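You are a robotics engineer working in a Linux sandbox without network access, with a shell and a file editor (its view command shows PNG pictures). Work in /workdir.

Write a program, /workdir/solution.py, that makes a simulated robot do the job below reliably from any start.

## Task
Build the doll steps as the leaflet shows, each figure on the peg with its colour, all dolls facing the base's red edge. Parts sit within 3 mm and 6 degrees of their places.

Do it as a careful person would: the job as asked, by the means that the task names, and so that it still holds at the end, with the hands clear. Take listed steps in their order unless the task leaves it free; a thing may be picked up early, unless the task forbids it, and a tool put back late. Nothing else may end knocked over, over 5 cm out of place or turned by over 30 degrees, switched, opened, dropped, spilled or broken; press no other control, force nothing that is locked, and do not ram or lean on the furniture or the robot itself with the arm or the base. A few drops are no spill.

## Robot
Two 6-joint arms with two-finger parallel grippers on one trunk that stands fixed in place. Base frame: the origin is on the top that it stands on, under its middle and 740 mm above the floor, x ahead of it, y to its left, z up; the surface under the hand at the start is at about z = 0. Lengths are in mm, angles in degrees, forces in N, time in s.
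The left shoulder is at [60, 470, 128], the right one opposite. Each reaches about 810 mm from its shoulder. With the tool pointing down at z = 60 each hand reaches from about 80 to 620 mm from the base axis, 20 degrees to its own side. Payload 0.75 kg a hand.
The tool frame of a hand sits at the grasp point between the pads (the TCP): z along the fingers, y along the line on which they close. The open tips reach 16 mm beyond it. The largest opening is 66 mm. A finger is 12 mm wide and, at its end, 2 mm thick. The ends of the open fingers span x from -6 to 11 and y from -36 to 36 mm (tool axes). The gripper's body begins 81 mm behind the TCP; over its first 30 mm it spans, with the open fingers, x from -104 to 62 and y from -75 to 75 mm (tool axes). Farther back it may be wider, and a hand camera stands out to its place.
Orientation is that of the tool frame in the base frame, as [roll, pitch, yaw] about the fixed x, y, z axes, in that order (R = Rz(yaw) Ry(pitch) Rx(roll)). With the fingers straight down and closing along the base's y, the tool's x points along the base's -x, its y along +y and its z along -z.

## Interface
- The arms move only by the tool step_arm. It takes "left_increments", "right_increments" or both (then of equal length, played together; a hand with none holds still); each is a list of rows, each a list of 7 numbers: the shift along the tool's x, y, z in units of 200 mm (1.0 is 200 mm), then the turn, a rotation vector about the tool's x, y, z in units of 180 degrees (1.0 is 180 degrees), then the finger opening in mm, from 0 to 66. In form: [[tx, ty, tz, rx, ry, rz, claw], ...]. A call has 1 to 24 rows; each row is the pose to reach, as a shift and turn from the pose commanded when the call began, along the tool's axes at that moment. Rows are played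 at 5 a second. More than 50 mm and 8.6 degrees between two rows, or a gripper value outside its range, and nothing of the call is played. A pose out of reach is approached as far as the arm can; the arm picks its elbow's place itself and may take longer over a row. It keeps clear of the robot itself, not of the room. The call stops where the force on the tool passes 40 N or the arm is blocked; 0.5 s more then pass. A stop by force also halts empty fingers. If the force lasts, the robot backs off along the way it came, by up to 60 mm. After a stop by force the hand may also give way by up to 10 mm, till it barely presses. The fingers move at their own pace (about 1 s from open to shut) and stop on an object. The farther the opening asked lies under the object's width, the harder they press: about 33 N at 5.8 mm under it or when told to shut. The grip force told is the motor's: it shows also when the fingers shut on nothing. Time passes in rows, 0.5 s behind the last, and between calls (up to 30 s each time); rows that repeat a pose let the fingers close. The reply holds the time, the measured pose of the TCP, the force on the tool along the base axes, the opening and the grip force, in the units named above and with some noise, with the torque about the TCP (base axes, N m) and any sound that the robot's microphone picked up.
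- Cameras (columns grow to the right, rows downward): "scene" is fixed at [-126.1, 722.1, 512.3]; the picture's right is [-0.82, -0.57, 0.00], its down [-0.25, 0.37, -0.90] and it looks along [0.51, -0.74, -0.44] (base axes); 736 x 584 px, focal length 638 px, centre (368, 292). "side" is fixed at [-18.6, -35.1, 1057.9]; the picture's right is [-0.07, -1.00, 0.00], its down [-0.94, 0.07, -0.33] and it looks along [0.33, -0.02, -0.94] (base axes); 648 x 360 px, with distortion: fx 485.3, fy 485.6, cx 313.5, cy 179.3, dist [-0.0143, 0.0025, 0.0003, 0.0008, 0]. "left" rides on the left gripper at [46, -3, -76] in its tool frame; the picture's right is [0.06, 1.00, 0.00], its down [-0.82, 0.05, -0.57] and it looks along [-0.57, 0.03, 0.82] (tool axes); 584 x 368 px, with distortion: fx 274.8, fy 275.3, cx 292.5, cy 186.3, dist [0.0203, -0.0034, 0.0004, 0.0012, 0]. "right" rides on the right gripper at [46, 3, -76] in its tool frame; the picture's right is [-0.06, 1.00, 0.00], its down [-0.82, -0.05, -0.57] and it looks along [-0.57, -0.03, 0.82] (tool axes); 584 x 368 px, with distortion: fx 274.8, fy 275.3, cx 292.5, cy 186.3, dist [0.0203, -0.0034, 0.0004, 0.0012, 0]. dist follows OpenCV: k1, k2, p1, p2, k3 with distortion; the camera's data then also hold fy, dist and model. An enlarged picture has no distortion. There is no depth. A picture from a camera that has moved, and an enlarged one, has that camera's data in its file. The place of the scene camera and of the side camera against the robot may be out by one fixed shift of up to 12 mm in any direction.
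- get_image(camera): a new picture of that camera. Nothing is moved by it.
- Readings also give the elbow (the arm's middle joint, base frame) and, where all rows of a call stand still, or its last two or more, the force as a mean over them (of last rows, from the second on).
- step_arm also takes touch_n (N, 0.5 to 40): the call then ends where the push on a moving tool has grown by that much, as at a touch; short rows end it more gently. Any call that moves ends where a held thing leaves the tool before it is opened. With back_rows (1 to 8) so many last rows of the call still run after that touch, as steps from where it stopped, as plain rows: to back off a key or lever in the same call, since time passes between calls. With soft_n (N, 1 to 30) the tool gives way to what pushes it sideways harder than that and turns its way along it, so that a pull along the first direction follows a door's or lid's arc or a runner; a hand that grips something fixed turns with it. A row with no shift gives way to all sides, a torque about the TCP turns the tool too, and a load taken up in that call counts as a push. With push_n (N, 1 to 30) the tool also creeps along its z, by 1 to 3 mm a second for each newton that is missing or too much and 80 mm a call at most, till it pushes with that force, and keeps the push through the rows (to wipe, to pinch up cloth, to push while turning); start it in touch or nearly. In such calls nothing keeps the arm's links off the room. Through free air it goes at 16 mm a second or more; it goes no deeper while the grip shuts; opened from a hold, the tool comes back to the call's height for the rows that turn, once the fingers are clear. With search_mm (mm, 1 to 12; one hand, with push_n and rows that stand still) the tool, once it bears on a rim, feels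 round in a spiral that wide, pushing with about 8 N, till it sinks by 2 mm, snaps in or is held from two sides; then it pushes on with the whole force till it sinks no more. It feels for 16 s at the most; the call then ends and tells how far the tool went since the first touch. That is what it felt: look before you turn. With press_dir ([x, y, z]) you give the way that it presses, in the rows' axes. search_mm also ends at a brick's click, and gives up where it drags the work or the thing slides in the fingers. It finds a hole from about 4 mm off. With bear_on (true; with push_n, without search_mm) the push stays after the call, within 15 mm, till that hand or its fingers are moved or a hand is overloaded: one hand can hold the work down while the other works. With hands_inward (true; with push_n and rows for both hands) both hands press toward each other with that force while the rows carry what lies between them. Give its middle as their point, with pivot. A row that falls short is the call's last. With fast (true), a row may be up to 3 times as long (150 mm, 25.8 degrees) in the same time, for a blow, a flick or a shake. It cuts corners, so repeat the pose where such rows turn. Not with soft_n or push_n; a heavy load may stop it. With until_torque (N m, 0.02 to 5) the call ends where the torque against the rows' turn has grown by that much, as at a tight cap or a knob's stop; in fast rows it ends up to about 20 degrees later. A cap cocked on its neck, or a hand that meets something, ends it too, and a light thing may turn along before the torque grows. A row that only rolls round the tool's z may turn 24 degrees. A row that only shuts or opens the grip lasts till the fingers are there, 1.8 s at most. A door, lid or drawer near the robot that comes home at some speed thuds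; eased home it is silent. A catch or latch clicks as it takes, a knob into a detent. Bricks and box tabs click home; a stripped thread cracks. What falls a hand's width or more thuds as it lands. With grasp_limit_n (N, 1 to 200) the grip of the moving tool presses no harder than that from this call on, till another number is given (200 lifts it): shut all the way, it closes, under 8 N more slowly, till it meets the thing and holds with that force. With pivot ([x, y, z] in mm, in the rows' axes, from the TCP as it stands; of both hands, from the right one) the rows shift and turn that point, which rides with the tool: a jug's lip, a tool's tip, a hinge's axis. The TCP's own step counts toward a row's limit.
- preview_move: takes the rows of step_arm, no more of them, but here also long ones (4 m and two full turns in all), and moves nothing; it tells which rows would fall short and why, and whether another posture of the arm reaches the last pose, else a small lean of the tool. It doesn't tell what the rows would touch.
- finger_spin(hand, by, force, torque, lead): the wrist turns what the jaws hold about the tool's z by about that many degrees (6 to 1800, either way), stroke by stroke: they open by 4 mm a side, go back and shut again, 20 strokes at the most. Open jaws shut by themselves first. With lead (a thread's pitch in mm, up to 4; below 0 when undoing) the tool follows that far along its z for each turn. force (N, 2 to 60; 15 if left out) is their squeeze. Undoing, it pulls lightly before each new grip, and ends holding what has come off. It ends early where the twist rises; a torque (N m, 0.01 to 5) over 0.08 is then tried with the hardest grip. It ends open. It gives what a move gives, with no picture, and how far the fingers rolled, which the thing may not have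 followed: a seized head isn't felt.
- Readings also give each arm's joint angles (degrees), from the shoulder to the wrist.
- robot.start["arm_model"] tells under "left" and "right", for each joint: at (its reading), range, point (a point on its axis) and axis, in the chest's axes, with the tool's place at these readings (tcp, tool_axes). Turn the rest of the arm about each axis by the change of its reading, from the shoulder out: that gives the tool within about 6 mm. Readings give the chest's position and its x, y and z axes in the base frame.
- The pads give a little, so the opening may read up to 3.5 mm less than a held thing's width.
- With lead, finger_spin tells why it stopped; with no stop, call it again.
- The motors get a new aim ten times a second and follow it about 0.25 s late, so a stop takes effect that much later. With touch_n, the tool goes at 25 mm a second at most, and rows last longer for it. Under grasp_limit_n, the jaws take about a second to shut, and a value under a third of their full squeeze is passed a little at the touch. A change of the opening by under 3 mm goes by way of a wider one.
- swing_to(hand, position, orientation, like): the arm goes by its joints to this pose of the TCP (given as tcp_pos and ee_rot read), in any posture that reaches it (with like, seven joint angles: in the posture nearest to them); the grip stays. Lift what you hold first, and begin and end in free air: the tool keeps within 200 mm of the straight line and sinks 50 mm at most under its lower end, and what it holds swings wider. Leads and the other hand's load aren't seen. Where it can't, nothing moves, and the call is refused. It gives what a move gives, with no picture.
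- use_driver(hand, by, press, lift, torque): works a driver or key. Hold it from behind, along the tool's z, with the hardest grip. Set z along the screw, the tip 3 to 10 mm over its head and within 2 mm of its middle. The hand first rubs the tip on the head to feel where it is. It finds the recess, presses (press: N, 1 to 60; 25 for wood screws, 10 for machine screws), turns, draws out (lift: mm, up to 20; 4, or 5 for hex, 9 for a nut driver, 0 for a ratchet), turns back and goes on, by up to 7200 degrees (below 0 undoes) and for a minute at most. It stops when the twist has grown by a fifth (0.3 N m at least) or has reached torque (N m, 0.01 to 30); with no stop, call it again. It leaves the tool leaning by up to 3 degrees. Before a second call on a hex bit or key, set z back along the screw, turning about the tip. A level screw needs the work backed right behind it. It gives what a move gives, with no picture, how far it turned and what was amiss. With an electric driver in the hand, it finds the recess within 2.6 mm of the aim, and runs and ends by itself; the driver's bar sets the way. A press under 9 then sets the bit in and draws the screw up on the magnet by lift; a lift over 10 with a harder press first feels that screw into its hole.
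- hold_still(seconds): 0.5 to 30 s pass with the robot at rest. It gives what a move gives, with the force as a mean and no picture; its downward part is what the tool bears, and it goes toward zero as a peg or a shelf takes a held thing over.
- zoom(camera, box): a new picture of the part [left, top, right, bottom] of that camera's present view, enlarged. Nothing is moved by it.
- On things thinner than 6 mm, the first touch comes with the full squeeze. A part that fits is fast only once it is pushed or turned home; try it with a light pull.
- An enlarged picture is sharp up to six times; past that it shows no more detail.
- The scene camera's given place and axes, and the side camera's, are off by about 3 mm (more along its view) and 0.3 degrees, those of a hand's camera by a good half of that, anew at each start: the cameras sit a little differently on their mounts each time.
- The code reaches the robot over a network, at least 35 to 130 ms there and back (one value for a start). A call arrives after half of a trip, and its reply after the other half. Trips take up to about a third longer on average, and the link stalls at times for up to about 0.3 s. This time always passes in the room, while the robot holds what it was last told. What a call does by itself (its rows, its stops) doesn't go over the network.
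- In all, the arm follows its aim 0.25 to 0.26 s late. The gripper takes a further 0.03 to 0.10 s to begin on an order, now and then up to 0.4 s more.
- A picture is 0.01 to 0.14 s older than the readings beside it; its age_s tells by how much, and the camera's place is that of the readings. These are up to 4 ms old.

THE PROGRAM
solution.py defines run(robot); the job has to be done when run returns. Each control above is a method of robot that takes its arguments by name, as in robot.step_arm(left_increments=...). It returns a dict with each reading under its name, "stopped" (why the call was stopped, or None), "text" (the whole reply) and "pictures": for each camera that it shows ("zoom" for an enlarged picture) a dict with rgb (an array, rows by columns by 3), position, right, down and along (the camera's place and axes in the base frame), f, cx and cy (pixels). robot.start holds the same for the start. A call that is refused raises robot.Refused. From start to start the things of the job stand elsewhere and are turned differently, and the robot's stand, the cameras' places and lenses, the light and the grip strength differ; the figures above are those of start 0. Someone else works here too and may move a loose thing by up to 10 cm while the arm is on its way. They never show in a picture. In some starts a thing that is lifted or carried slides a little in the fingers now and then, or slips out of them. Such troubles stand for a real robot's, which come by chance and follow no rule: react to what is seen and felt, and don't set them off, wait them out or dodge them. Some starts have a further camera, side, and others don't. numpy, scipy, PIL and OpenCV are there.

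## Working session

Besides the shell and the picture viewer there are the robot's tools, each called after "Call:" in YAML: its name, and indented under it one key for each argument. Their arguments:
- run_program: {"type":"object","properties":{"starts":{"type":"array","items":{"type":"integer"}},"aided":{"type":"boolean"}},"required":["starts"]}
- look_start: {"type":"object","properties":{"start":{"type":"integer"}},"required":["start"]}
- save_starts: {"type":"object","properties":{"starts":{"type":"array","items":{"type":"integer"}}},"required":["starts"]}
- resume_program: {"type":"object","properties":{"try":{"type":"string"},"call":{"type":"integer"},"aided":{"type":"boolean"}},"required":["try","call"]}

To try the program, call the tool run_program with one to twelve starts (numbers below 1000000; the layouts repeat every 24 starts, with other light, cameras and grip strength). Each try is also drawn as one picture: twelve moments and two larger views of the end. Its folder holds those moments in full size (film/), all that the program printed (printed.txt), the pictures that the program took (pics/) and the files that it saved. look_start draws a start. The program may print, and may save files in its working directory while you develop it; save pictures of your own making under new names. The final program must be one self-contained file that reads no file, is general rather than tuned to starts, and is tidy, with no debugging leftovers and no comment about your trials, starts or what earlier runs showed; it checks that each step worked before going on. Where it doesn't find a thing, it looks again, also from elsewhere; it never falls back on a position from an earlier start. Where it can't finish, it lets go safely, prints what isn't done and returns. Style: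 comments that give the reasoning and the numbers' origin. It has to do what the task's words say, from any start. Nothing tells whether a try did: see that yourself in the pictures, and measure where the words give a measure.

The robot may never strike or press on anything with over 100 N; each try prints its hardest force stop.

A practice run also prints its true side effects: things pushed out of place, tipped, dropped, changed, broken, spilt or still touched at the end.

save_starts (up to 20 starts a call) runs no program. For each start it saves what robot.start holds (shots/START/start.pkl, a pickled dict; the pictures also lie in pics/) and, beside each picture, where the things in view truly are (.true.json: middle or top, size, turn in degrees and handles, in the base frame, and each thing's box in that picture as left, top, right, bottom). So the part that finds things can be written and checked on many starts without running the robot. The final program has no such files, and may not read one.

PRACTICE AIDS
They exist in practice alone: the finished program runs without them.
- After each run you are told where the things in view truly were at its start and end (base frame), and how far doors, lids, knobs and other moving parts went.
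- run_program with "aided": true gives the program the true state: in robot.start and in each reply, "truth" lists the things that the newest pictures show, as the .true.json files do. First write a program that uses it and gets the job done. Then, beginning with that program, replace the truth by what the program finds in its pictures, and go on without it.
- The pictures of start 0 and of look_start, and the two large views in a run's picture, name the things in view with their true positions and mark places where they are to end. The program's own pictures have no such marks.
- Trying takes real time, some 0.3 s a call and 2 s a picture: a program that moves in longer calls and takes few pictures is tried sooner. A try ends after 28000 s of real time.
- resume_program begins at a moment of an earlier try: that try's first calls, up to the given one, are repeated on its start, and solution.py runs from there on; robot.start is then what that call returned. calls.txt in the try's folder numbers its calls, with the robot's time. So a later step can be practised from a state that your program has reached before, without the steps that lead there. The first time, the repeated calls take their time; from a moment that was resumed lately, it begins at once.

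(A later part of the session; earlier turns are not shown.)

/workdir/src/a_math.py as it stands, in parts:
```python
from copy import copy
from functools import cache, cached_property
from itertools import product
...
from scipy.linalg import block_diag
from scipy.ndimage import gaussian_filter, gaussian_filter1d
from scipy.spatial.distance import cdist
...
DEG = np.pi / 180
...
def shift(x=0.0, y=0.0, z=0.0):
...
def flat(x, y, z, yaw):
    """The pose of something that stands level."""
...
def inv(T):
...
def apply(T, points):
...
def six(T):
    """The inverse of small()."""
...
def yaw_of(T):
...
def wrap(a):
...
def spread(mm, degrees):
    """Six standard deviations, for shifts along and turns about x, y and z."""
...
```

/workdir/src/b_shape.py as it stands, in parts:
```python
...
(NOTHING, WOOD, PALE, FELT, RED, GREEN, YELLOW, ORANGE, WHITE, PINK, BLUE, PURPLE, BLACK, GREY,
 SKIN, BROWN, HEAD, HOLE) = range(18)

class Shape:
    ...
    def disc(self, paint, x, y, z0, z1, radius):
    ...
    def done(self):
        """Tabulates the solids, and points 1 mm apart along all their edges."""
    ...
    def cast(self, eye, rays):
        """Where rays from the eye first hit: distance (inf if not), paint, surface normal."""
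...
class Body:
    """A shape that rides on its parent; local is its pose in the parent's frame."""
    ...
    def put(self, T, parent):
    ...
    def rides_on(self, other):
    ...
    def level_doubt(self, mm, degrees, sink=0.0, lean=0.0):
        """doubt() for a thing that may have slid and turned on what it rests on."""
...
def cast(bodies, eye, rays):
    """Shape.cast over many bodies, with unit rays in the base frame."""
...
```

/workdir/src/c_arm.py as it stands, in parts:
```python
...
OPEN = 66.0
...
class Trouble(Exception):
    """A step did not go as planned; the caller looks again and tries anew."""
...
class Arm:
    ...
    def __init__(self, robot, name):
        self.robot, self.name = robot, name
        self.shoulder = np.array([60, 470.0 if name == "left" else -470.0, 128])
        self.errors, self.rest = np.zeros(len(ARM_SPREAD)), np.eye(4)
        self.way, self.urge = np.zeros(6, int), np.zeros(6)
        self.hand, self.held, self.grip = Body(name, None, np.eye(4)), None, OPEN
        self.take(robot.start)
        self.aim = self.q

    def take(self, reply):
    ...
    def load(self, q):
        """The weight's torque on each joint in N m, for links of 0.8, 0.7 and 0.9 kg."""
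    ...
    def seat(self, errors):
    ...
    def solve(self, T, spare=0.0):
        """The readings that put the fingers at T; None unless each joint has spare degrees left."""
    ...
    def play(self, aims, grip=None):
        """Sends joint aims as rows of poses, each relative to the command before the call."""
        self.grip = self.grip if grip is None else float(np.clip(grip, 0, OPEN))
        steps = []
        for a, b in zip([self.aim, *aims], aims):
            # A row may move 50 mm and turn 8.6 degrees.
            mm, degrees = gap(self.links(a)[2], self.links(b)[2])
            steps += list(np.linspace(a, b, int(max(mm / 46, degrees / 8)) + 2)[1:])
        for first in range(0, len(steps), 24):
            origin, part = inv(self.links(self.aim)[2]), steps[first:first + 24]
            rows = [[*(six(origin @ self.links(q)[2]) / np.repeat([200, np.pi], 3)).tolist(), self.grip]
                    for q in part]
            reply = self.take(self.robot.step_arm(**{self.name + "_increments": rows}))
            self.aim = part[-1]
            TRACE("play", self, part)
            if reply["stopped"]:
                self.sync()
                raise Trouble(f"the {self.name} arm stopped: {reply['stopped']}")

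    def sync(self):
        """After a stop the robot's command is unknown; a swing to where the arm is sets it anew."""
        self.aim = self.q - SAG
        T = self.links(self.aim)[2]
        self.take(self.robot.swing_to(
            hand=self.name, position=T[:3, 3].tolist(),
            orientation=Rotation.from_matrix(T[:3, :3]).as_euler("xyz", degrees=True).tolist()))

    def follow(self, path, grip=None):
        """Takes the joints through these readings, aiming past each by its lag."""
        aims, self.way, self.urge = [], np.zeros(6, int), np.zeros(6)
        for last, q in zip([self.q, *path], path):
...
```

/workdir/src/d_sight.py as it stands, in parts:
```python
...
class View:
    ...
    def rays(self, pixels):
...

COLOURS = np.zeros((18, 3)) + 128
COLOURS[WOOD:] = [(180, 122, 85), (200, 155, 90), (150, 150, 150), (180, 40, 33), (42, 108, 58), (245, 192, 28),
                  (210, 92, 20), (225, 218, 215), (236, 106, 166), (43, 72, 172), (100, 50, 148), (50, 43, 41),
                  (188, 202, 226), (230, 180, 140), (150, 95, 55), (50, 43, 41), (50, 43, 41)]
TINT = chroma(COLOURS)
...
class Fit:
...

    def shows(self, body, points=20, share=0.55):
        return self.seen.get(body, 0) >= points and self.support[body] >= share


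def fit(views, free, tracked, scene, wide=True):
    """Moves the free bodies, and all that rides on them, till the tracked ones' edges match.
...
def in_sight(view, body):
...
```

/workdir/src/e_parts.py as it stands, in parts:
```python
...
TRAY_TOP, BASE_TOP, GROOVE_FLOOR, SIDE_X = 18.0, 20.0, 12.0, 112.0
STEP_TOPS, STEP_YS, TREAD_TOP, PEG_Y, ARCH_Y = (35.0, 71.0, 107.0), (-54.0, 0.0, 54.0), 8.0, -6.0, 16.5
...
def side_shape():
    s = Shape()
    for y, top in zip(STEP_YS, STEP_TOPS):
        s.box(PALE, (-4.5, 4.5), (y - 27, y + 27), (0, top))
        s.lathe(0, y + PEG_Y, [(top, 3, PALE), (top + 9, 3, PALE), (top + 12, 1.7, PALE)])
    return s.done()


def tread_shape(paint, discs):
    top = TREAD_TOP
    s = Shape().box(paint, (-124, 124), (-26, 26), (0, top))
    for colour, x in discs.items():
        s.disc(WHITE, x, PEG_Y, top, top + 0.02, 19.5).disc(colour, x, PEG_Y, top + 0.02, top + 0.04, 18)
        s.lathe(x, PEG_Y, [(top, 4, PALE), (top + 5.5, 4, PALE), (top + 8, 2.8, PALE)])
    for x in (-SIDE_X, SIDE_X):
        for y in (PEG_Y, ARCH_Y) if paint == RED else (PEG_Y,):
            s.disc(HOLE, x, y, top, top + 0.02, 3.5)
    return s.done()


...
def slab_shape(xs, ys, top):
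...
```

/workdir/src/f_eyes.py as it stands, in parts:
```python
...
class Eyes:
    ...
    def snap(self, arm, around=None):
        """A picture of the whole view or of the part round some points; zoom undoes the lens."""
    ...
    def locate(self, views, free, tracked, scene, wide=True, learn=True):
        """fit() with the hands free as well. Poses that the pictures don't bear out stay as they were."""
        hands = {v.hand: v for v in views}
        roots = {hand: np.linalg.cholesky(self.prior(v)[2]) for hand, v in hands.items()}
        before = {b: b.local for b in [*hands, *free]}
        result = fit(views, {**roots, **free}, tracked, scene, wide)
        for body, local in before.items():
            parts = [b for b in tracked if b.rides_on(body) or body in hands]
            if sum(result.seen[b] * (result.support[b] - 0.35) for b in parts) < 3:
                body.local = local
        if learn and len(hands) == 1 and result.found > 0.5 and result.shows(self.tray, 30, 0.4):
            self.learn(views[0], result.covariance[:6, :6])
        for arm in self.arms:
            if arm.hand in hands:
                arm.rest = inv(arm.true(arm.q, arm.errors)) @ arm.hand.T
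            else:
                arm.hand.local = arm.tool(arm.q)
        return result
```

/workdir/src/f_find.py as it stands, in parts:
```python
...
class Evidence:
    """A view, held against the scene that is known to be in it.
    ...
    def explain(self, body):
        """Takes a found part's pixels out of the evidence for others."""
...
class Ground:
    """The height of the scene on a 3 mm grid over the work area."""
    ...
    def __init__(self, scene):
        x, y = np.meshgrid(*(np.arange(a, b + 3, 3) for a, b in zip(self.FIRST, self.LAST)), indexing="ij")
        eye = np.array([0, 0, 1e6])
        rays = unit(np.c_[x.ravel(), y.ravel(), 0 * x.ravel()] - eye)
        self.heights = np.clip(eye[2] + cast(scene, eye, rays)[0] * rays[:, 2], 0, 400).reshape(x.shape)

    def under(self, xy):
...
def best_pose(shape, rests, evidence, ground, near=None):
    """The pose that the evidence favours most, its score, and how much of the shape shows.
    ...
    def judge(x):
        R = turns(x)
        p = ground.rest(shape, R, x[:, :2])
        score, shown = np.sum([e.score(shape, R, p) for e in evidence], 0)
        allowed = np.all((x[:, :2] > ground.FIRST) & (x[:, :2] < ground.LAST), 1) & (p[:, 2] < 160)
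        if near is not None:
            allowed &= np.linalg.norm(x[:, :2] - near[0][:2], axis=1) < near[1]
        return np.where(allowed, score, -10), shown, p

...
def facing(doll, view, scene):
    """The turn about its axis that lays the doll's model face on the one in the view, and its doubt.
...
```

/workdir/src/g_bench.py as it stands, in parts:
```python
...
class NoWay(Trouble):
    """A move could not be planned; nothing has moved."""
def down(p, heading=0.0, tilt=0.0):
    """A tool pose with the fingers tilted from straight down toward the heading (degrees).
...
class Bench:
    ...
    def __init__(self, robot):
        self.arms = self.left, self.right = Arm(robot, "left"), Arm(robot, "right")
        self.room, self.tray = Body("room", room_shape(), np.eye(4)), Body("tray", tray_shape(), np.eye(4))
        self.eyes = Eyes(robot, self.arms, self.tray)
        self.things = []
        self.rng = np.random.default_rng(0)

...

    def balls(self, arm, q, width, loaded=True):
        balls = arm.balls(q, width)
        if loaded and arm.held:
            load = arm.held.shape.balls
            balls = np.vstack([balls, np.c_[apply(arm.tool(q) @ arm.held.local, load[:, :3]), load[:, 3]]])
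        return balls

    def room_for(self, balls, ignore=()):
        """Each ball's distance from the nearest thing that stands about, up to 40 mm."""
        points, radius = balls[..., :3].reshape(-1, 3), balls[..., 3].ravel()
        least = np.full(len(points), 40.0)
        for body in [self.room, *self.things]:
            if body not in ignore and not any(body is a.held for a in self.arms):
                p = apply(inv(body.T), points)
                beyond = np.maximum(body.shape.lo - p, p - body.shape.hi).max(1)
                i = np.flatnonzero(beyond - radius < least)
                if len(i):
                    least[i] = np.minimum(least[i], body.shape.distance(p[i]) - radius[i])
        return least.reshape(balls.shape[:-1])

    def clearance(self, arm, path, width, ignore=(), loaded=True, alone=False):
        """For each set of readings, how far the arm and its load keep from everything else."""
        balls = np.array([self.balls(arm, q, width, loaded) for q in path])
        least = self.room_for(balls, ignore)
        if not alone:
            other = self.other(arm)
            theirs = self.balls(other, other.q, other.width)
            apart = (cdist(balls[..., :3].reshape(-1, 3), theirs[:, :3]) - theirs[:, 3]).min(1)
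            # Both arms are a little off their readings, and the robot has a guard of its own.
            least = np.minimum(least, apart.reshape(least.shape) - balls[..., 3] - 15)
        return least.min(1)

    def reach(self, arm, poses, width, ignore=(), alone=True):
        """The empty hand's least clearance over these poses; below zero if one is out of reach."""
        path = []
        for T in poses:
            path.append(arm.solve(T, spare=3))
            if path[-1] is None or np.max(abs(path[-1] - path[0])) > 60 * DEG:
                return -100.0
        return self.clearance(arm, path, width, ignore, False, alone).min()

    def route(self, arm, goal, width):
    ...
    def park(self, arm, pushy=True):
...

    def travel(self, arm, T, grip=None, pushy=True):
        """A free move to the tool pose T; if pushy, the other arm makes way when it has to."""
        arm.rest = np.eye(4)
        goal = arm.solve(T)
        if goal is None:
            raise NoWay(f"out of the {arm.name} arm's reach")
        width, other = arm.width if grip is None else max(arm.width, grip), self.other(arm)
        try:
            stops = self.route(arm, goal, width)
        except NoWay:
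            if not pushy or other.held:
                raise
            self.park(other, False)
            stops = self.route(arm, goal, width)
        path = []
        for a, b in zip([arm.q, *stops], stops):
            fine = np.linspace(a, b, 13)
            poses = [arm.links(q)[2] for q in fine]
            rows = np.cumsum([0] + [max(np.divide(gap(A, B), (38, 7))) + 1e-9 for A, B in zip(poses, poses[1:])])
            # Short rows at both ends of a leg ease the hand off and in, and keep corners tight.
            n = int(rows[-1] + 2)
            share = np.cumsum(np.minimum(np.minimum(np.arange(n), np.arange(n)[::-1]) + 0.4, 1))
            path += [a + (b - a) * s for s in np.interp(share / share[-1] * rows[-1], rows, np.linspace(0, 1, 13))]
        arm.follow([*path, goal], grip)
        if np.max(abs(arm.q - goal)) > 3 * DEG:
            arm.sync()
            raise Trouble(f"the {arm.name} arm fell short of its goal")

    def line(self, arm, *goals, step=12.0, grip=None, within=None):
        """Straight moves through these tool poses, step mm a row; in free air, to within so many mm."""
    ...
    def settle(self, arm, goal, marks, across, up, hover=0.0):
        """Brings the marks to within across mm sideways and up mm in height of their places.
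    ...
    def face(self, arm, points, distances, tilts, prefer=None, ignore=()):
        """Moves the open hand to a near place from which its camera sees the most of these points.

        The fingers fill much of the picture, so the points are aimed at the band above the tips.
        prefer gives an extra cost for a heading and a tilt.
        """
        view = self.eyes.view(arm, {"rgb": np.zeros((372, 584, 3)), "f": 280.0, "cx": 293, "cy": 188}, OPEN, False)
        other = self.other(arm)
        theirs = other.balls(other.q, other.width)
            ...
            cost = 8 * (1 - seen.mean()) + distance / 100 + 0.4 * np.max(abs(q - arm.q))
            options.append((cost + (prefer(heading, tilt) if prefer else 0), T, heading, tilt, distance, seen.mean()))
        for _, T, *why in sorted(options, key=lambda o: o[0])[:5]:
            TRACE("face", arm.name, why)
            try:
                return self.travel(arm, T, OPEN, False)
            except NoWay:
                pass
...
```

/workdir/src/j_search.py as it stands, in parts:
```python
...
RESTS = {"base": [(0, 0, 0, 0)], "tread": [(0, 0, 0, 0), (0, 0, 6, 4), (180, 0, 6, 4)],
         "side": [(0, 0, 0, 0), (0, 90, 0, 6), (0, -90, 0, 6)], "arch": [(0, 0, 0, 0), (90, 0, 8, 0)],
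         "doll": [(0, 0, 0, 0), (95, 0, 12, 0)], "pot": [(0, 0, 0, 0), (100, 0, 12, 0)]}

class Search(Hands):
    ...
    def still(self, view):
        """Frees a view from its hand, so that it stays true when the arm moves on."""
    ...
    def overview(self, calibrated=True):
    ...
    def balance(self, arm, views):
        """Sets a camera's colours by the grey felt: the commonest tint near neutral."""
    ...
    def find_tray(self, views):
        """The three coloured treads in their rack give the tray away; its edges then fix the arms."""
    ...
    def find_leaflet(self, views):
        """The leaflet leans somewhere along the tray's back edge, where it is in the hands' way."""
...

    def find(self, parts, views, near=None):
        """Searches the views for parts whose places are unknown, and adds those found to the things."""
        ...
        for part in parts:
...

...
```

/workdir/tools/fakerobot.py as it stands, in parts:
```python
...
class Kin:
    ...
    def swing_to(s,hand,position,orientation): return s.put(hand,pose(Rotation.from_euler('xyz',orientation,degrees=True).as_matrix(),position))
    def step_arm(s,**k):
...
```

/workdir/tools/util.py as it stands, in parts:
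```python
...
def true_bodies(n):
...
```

```bash
cd /workdir
python3 - <<'E'
import re
def sub(p,a,b,n=1):
    s=open('/workdir/src/'+p).read();assert a in s,(p,a);open('/workdir/src/'+p,'w').write(s.replace(a,b,n))
sub('a_math.py',"from copy import copy\n","from collections import namedtuple\nfrom copy import copy\n")
sub('a_math.py',"gaussian_filter, gaussian_filter1d","gaussian_filter, gaussian_filter1d, minimum_filter")
sub('b_shape.py'," SKIN, BROWN, HEAD, HOLE) = range(18)"," SKIN, BROWN, PEG, HEAD, HOLE) = range(19)")
sub('d_sight.py',"np.zeros((18, 3))","np.zeros((19, 3))")
sub('d_sight.py',"(150, 95, 55), (50, 43, 41)","(150, 95, 55), (200, 155, 90), (50, 43, 41)")
sub('e_parts.py',"[(top, 3, PALE), (top + 9, 3, PALE), (top + 12, 1.7, PALE)]","[(top, 3, PALE), (top + 9, 3, PALE), (top + 12, 1.7, PALE)]")
sub('e_parts.py',"[(top, 4, PALE), (top + 5.5, 4, PALE), (top + 8, 2.8, PALE)]","[(top, 4, PEG), (top + 5.5, 4, PEG), (top + 8, 2.8, PEG)]")
sub('f_find.py',"""        self.heights = np.clip(eye[2] + cast(scene, eye, rays)[0] * rays[:, 2], 0, 400).reshape(x.shape)
""","""        far, paint, _ = cast(scene, eye, rays)
        heights = np.clip(eye[2] + far * rays[:, 2], 0, 400).reshape(x.shape)
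        # A figure sinks over a peg.
        self.heights = np.where(paint.reshape(x.shape) == PEG, minimum_filter(heights, 5), heights)
""")
sub('f_find.py',"(p[:, 2] < 160)","(p[:, 2] < 175)")
sub('d_sight.py',"def shows(self, body, points=20, share=0.55):\n        return self.seen.get(body, 0) >= points","def shows(self, body, share, points=20):\n        return self.seen.get(body, 0) >= points")
sub('f_eyes.py',"result.shows(self.tray, 30, 0.4)","result.shows(self.tray, 0.4, 30)")
# arm: refusals, holding still
sub('c_arm.py',"""            reply = self.take(self.robot.step_arm(**{self.name + "_increments": rows}))
""","""            try:
                reply = self.take(self.robot.step_arm(**{self.name + "_increments": rows}))
            except self.robot.Refused as refusal:
                raise Trouble(f"a move of the {self.name} arm was refused: {refusal}") from None
""")
sub('c_arm.py',"""        self.take(self.robot.swing_to(
            hand=self.name, position=T[:3, 3].tolist(),
            orientation=Rotation.from_matrix(T[:3, :3]).as_euler("xyz", degrees=True).tolist()))
""","""        try:
            self.take(self.robot.swing_to(
                hand=self.name, position=T[:3, 3].tolist(),
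                orientation=Rotation.from_matrix(T[:3, :3]).as_euler("xyz", degrees=True).tolist()))
        except self.robot.Refused as refusal:
            print(f"The {self.name} arm goes on from its readings: {refusal}")
""")
# bench
sub('g_bench.py',"""        self.things = []
""","""        # Things can be seen and hit; a fog is only a space in which something unseen may stand.
        self.things, self.fog = [], []
""")
sub('g_bench.py',"for body in [self.room, *self.things]:","for body in [self.room, *self.things, *self.fog]:")
sub('g_bench.py',"""    def reach(self, arm, poses, width, ignore=(), alone=True):
        \"\"\"The empty hand's least clearance over these poses; below zero if one is out of reach.\"\"\"
""","""    def reach(self, arm, poses, width, ignore=()):
        \"\"\"The empty hand's least clearance over these poses; far below zero if one is out of reach.

        Only the fingertips are placed to a millimetre, so all else counts as 3 mm thicker.
        \"\"\"
""")
sub('g_bench.py',"""        return self.clearance(arm, path, width, ignore, False, alone).min()
""","""        balls = np.array([arm.balls(q, width) for q in path])
        return np.min(self.room_for(balls, ignore) - 3 * (balls[..., 3] > 3))
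""")
sub('g_bench.py',"""    def balls(self, arm, q, width, loaded=True):
        balls = arm.balls(q, width)
        if loaded and arm.held:""","""    def balls(self, arm, q, width):
        balls = arm.balls(q, width)
        if arm.held:""")
s=open('/workdir/src/g_bench.py').read()
a=s.index("    def clearance(");b=s.index("    def reach(")
s=s[:a]+'''    def apart(self, arm, balls):
        """Each ball's distance from the other arm, less 15 mm for both arms' errors and the robot's guard."""
        other = self.other(arm)
        theirs = self.balls(other, other.q, other.width)
        nearest = (cdist(balls[..., :3].reshape(-1, 3), theirs[:, :3]) - theirs[:, 3]).min(1)
        return nearest.reshape(balls.shape[:-1]) - balls[..., 3] - 15

    def clearance(self, arm, path, width):
        """For each set of readings, how far the arm and its load keep from everything else."""
        balls = np.array([self.balls(arm, q, width) for q in path])
        return np.minimum(self.room_for(balls), self.apart(arm, balls)).min(1)

'''+s[b:]
s=s.replace('''    def travel(self, arm, T, grip=None, pushy=True):''','''    def make_room(self, arm, T):
        """Sends the other arm away if it is near where this one is going to work."""
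        q = arm.solve(T)
        if q is not None and self.apart(arm, self.balls(arm, q, OPEN)).min() < 15:
            self.park(self.other(arm))

    def travel(self, arm, T, grip=None, pushy=True):''')
s=s.replace('''        prefer gives an extra cost for a heading and a tilt.
''','''        prefer gives an extra cost for a heading (radians). Returns the heading chosen.
''')
s=s.replace("(prefer(heading, tilt) if prefer else 0), T, heading, tilt, distance, seen.mean()))","(prefer(heading * DEG) if prefer else 0), T, heading, tilt, distance, seen.mean()))")
s=s.replace('''        for _, T, *why in sorted(options, key=lambda o: o[0])[:5]:
            TRACE("face", arm.name, why)
            try:
                return self.travel(arm, T, OPEN, False)
''','''        for _, T, heading, *why in sorted(options, key=lambda o: o[0])[:5]:
            TRACE("face", arm.name, heading, why)
            try:
                self.travel(arm, T, OPEN, False)
                return heading * DEG
''')
s=s.replace('''            options.append((cost''','''            if seen.any():
                options.append((cost''')
open('/workdir/src/g_bench.py','w').write(s)
E
cat > src/i_hands.py <<'E'
from g_bench import *

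# T is the tool's pose in the part's frame; width is what the shut fingers should read, and they
# come down opened to opening. A round part is first thought of as turned by spin about its axis.
Grasp = namedtuple("Grasp", "cost T width opening spin", defaults=[0.0])
# A part goes depth mm down into its joint, once its marks are within across mm of their places.
# The other hand's camera sees that best when it looks along watch (degrees from the part's x).
Joint = namedtuple("Joint", "depth marks across watch")
JOINTS = {"side": Joint(BASE_TOP - GROOVE_FLOOR, np.array([(0, -81, 0), (0, 81, 0)]), 0.5, None),
          "tread": Joint(12, np.array([(-SIDE_X, PEG_Y, 0), (SIDE_X, PEG_Y, 0)]), 0.7, 90),
          "arch": Joint(7, np.array([(-SIDE_X, 0, -7), (SIDE_X, 0, -7)]), 0.7, 90),
          "doll": Joint(8, np.zeros((1, 3)), 0.6, 0), "pot": Joint(8, np.zeros((1, 3)), 0.6, 0)}
# The hand comes in from, and goes back by, so many mm along its fingers.
BACK = shift(0, 0, -55)


class Part(Body):
    """A piece of the kit. kind is base, side, tread, arch, doll or pot."""

    def __init__(self, name, kind, shape):
        super().__init__(name, shape, np.eye(4))
        self.kind, self.seated, self.figure = kind, False, kind in ("doll", "pot")
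        self.yaw_doubt = np.pi if kind == "doll" else 0.0
        # The share of its edge points that a picture has to bear out; black hair hides some.
        self.share = 0.35 if self.figure else 0.6

    @property
    def upright(self):
        return self.T[2, 2] > np.cos(20 * DEG)

    @property
    def middle(self):
        return apply(self.T, self.shape.centre)

    def corners(self, margin=0.0):
        return apply(self.T, list(product(*zip(self.shape.lo - margin, self.shape.hi + margin))))

    def spin(self, angle):
        self.local = self.local @ flat(0, 0, 0, angle)


class Hands(Bench):
    """Looking at, taking and setting down single parts."""

    def usual_doubt(self, part):
        if part.parent in (a.hand for a in self.arms):
            if part.kind == "base":
                return part.doubt(shift(*part.parent.T[:3, 3]), (2, 2, 1), (0.5, 0.5, 4))
            return part.doubt(part.parent.T, (1.5, 0.7, 1.5), (1.5, 2, 1))
        if part.seated and not part.figure:
            # The joints have half a millimetre of play, in which the upright parts can lean.
            return part.doubt(part.T, (0.3, 0.3, 0.2), (0.6 * (part.kind == "arch"), 0.6 * (part.kind == "side"), 0.1))
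        if not part.upright:
            return part.level_doubt(2.5, 4, 1.5, 3)
        return part.level_doubt(2.5, 0) if part.figure else part.level_doubt(1.5, 0.7)

    def measure(self, views, doubts=None):
        """Fits the large parts in view, and those that have a doubt given (None for the usual one)."""
        parts = [b for b in self.things if isinstance(b, Part) and not b.figure]
        free = {b: self.usual_doubt(b) for b in parts if any(in_sight(v, b) for v in views)}
        free.update({b: self.usual_doubt(b) if d is None else d for b, d in (doubts or {}).items()})
        result = self.eyes.locate(views, free, [self.tray, *free], self.things)
        TRACE("fit", views, result)
        return result

    def confirm(self, views, part, doubt=None):
        """Measures the part, which has to be about where it is thought to be."""
        result = self.measure(views, {part: doubt})
        if not result.shows(part, part.share):
            # It may have slid in the fingers, mostly round the line on which they close, or been nudged.
            held = any(part is a.held for a in self.arms)
            wide = part.doubt(part.parent.T, (5, 1, 5), (4, 10, 3)) if held else 3 * self.usual_doubt(part)
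            self.measure(views, {part: wide})
            result = self.measure(views, {part: None})
        if not result.shows(part, part.share):
            raise Trouble(f"the {part.name} is not where it was")
        return result

    def read_face(self, arm, doll):
        """Measures a doll and its heading in an enlarged picture."""
        view = self.eyes.snap(arm, doll.corners(6))
        self.confirm([view], doll)
        if doll.kind == "doll":
            turn, doubt = facing(doll, view, [b for b in self.things if b is not doll])
            # A look at the back of the head does not replace a good one at the face that agrees with it.
            if doubt <= doll.yaw_doubt or abs(turn) > 2 * doubt + doll.yaw_doubt:
                doll.spin(turn)
                doll.yaw_doubt = doubt

    def pick(self, arm, part, grasp):
        """Grips the part, with a look from above it and another from between the fingers."""
        self.make_room(arm, part.T @ grasp.T)
        self.travel(arm, part.T @ grasp.T @ BACK, grasp.opening)
        self.confirm([self.eyes.snap(arm)], part)
        self.line(arm, part.T @ grasp.T @ shift(0, 0, -22), step=10, within=2.0)
        self.line(arm, part.T @ grasp.T, step=8)
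        # Someone may have moved the part while the hand came down.
        self.confirm([self.eyes.snap(arm)], part)
        self.settle(arm, part.T @ grasp.T, np.zeros((1, 3)), 1.2, 1.5)
        TRACE("at grasp", six(inv(part.T @ grasp.T) @ arm.hand.T) / spread(1, 1))
        arm.play([arm.aim], 0)
        arm.play([arm.aim])
        TRACE("width", arm.width)
        if not -4.5 < arm.width - grasp.width < 4.5:
            raise Trouble(f"the fingers missed the {part.name}")
        # Shutting centres the part between the pads.
        aside = apply(inv(arm.hand.T) @ part.T, grasp.T[:3, 3])[1]
        part.put(shift(*-aside * arm.hand.T[:3, 1]) @ part.T, arm.hand)
        arm.held, arm.held_width, part.seated = part, arm.width, False

    def lift(self, arm):
        part = arm.held
        self.line(arm, shift(0, 0, 14) @ arm.hand.T, shift(0, 0, 35) @ arm.hand.T, step=6)
        self.confirm([self.eyes.snap(arm)], part, part.doubt(arm.hand.T, (2, 1, 2), (3, 3, 1)))
        if part.kind == "doll":
            part.yaw_doubt += 2 * DEG
            self.read_face(arm, part)

    def release(self, arm, parent):
        """Opens by 6 mm a side, which keeps the fingers off the neighbours, and backs off."""
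        part, arm.held = arm.held, None
        part.put(part.T, parent)
        arm.play([arm.aim], arm.held_width + 12)
        self.line(arm, arm.hand.T @ shift(0, 0, -20), arm.hand.T @ BACK, step=10)

    def set_down(self, arm, T):
        """Stands or lays the held part on open ground at the pose T."""
        part = arm.held
        self.make_room(arm, T @ inv(part.local))
        self.travel(arm, shift(0, 0, 30) @ T @ inv(part.local))
        self.confirm([self.eyes.snap(arm)], part)
        self.line(arm, shift(0, 0, 7) @ T @ inv(part.local), step=8, within=2.0)
        # The soft joints take up the last millimetre, so the part is down before it is let go.
        self.line(arm, shift(0, 0, -1) @ T @ inv(part.local), step=2.5)
        self.release(arm, self.tray)
        part.put(shift(*(part.T - T)[:2, 3]) @ T, self.tray)
        self.confirm([self.eyes.snap(arm)], part)

    def insert(self, arm, seat):
        """Lowers the held part into its joint, with both cameras on it. seat() is where it belongs."""
        part, watcher = arm.held, self.other(arm)
        depth, marks, across, watch = JOINTS[part.kind]

        def hand(height):
            return shift(0, 0, height) @ seat() @ inv(part.local)

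        def height():
            return (apply(part.T, marks) - apply(seat(), marks))[:, 2].max()

        def sight():
            points = np.vstack([apply(seat(), marks), apply(part.T, marks)])
            points = np.vstack([points + np.array(d) for d in product((-22, 22), (-22, 22), (-5, 25))])
            result = self.confirm([self.eyes.snap(arm), self.eyes.snap(watcher, points)], part)
            TRACE("err", part.name, six(inv(seat()) @ part.T) / spread(1, 1))
            if result.found < 0.45:
                raise Trouble(f"the place for the {part.name} has changed")

        # A tread comes down a little in front of its place, clear of the next step's riser.
        self.make_room(arm, hand(0))
        self.travel(arm, shift(*seat()[:3, 1] * (-8 if part.kind == "tread" else 0)) @ hand(depth + 25))
        rims = np.vstack([apply(seat(), marks) + [0, 0, depth + z] for z in (0, 10)])
        try:
            self.face(watcher, rims, (170, 210, 260), (20, 35, 50), ignore=[part],
                      prefer=None if watch is None else lambda h: abs(wrap(h - yaw_of(seat()) - watch * DEG)))
        except NoWay:
            print(f"The {part.name} goes in with one camera on it.")
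        sight()
        for _ in range(4):
            if self.reach(arm, [hand(depth)], arm.width) < -2:
                raise NoWay(f"the {part.name} sits too crooked in the fingers")
            self.line(arm, hand(depth + 12), hand(depth + 5), step=6)
            for _ in range(3):
                sight()
                before = arm.q
                self.settle(arm, hand(depth), apply(part.local, marks), across, 1.5, hover=4.0)
                if arm.q is before:
                    break
            # The shoulder alone takes the part past the rim; from there the joint guides it.
            lever = np.linalg.norm((arm.hand.T[:3, 3] - arm.shoulder)[:2])
            drop = (height() - depth + 3) / lever
            arm.follow([arm.q + np.eye(6)[1] * drop * share for share in (0.3, 0.6, 0.8, 1)])
            TRACE("entered", six(inv(seat()) @ part.T) / spread(1, 1), arm.force)
            self.line(arm, hand(-1), step=2.5)
            sight()
            if height() < 0.5 * depth:
                return
            TRACE("BLOCKED")
            self.line(arm, shift(0, 0, 12) @ arm.hand.T, step=5)
        raise Trouble(f"the {part.name} does not go in")
E
python3 - <<'E'
def sub(p,a,b,n=1):
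    s=open('/workdir/src/'+p).read();assert a in s,(p,a);open('/workdir/src/'+p,'w').write(s.replace(a,b,n))
sub('c_arm.py',"        self.hand, self.held, self.grip = Body(name, None, np.eye(4)), None, OPEN\n","        self.hand, self.grip = Body(name, None, np.eye(4)), OPEN\n        self.held, self.held_width = None, 0.0\n")
sub('j_search.py','"doll": [(0, 0, 0, 0), (95, 0, 12, 0)], "pot": [(0, 0, 0, 0), (100, 0, 12, 0)]}','"doll": [(0, 0, 0, 0), (98, 0, 0, 0), (80, 0, 12, 0)], "pot": [(0, 0, 0, 0), (104, 0, 0, 0), (80, 0, 12, 0)]}')
s=open('/workdir/src/j_search.py').read()
a=s.index("    def find(self")
s=s[:a]+'''    def ground(self):
        """What a part can rest on; nothing stays on top of the arch or of a figure."""
        return Ground([self.room] + [b for b in self.things
                                     if not (isinstance(b, Part) and (b.figure or b is self.arch))])

    def find(self, parts, views, near=None):
        """Searches the views for parts whose places are unknown, and adds those found to the things."""
        ground = self.ground()
        evidence = [Evidence(v, [self.room, *self.things], not parts[0].figure) for v in views]
        for part in parts:
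            T, score, shown = best_pose(part.shape, RESTS[part.kind], evidence, ground, near)
            TRACE("found", part.name, apply(T, part.shape.centre), np.arccos(T[2, 2].clip(-1, 1)) / DEG, score, shown)
            if score > 0.2 and score > 0.3 * shown:
                part.put(T, self.tray)
                part.seated, part.yaw_doubt = False, np.pi * (part.kind == "doll")
                self.things.append(part)
                for e in evidence:
                    e.explain(part)
                if not part.figure:
                    lean = 3.0 * (part.kind != "base")
                    for mm in (10, 3):
                        result = fit(views, {part: part.level_doubt(mm, 3, 2 * lean, lean)}, [part], self.things)
                    TRACE("fit", views[:3], result)

    def take_stock(self):
        """Finds everything. Till then, the hands keep above 150 mm, the height of the racked parts."""
        self.fog = [Body("fog", slab_shape((150, 700), (-660, 660), 150), np.eye(4))]
        views = self.overview(calibrated=False)
        self.fog = []
        for arm in self.arms:
            self.balance(arm, [v for v in views if v.arm is arm])
        self.find_tray(views)
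        self.find_leaflet(views)
        result = fit(views, {p: p.level_doubt(1.5, 0.7) for p in self.racked}, self.racked, self.things)
        TRACE("fit", views[:1], result)
        astray = [p for p in self.racked if not result.shows(p, 0.45)]
        self.things = [b for b in self.things if b not in astray]
        for part in [self.base, *astray]:
            self.find([part], views)
        self.find(list(self.figures.values()), views)

    def look(self, points, distances, prefer=None, ignore=()):
        """Brings a camera to bear on the points: the right one, unless they lie far to the left."""
        for arm in self.arms if points[:, 1].mean() > 130 else self.arms[::-1]:
            for _ in range(2):
                try:
                    return arm, self.face(arm, points, distances, (0, 15, 30, 45), prefer, ignore)
                except NoWay:
                    self.park(self.other(arm))
        raise NoWay("no place to look from")

    def seek(self, part):
        """Finds a part anew: round its last place, from two sides, and failing that everywhere."""
        views, headings = [], []
        if part in self.things:
            riders = [b for b in self.things if b.rides_on(part)]
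            self.things = [b for b in self.things if b not in riders]
            # A part is moved by 100 mm at the most; one that falls may roll about as far.
            place = np.r_[part.middle[:2], self.ground().under(part.middle[:2]) + 20]
            top = place[2] + part.shape.hi[2]
            self.fog = [Body("fog", Shape().disc(WOOD, *place[:2], 0, top, 100 + part.shape.radius).done(), np.eye(4))]
            ring = place + [(r * np.cos(a), r * np.sin(a), 0) for r in (20, 80) for a in np.arange(6) * 60 * DEG]
            try:
                for _ in range(2):
                    arm, heading = self.look(ring, (230, 290, 350), lambda h: sum(1.5 * np.cos(h - k) for k in headings))
                    headings.append(heading)
                    views.append(self.eyes.snap(arm))
                    self.measure(views[-1:])
                    self.still(views[-1])
            except NoWay:
                print(f"There are few places from which to look for the {part.name}.")
            finally:
                self.fog = []
            if views:
                self.find([part], views, (place, 140))
            self.things += [b for b in riders if b is not part]
        if part not in self.things:
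            self.find([part], views + self.overview())
        if part not in self.things:
            raise Trouble(f"the {part.name} is not to be seen")

    def inspect(self, part):
        """A close look at a part, from the front if it is a doll whose heading is known."""
        front = yaw_of(part.T) + np.pi / 2
        known = part.kind == "doll" and part.upright and part.yaw_doubt < 45 * DEG
        arm, _ = self.look(part.corners(-3), (140, 180, 230) if part.figure else (260, 320),
                           (lambda h: abs(wrap(h - front))) if known else None, [part])
        self.confirm([self.eyes.snap(arm)], part)
        if part.figure:
            self.read_face(arm, part)
'''
open('/workdir/src/j_search.py','w').write(s)
E
cat > tools/lie.py <<'E'
from ts import *
for n in (24,31,38,45):
    W,V,truth,_=pickle.load(open(f'/tmp/sv{n}.pkl','rb'));tray,B=true_bodies(n)
    for p in W.figures.values():
        b=B['toy water pot' if p.name=='pot' else p.name]
        if b.truth['tilt']: print(n,p.name,'axis heading %.0f'%(np.arctan2(p.T[1,2],p.T[0,2])/DEG),{k:v for k,v in b.truth.items() if k not in('box','name')})
E
cd tools; python3 lie.py
```

```text
24 green doll axis heading -172 {'centre': [157.0, -197.0, 12.0], 'size': [30.0, 30.0, 59.0], 'yaw': 64.0, 'tilt': 98, 'foot_top_z': [-10.0, 34.0]}
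24 pot axis heading 174 {'centre': [124.0, -231.0, 13.0], 'size': [34.0, 33.0, 60.0], 'yaw': -96.0, 'tilt': 104, 'foot_top_z': [-10.0, 37.0]}
31 red doll axis heading -86 {'centre': [263.0, -504.0, 11.0], 'size': [30.0, 30.0, 69.0], 'yaw': 153.0, 'tilt': 98, 'foot_top_z': [-11.0, 34.0]}
38 yellow doll axis heading 106 {'centre': [233.0, -438.0, 25.0], 'size': [30.0, 30.0, 59.0], 'yaw': -172.0, 'tilt': 66, 'foot_top_z': [-5.0, 56.0]}
45 orange doll axis heading 172 {'centre': [127.0, -295.0, 12.0], 'size': [30.0, 30.0, 59.0], 'yaw': 56.0, 'tilt': 98, 'foot_top_z': [-10.0, 34.0]}
45 white doll axis heading 44 {'centre': [168.0, -336.0, 21.0], 'size': [30.0, 30.0, 59.0], 'yaw': 135.0, 'tilt': 75, 'foot_top_z': [-5.0, 48.0]}
```

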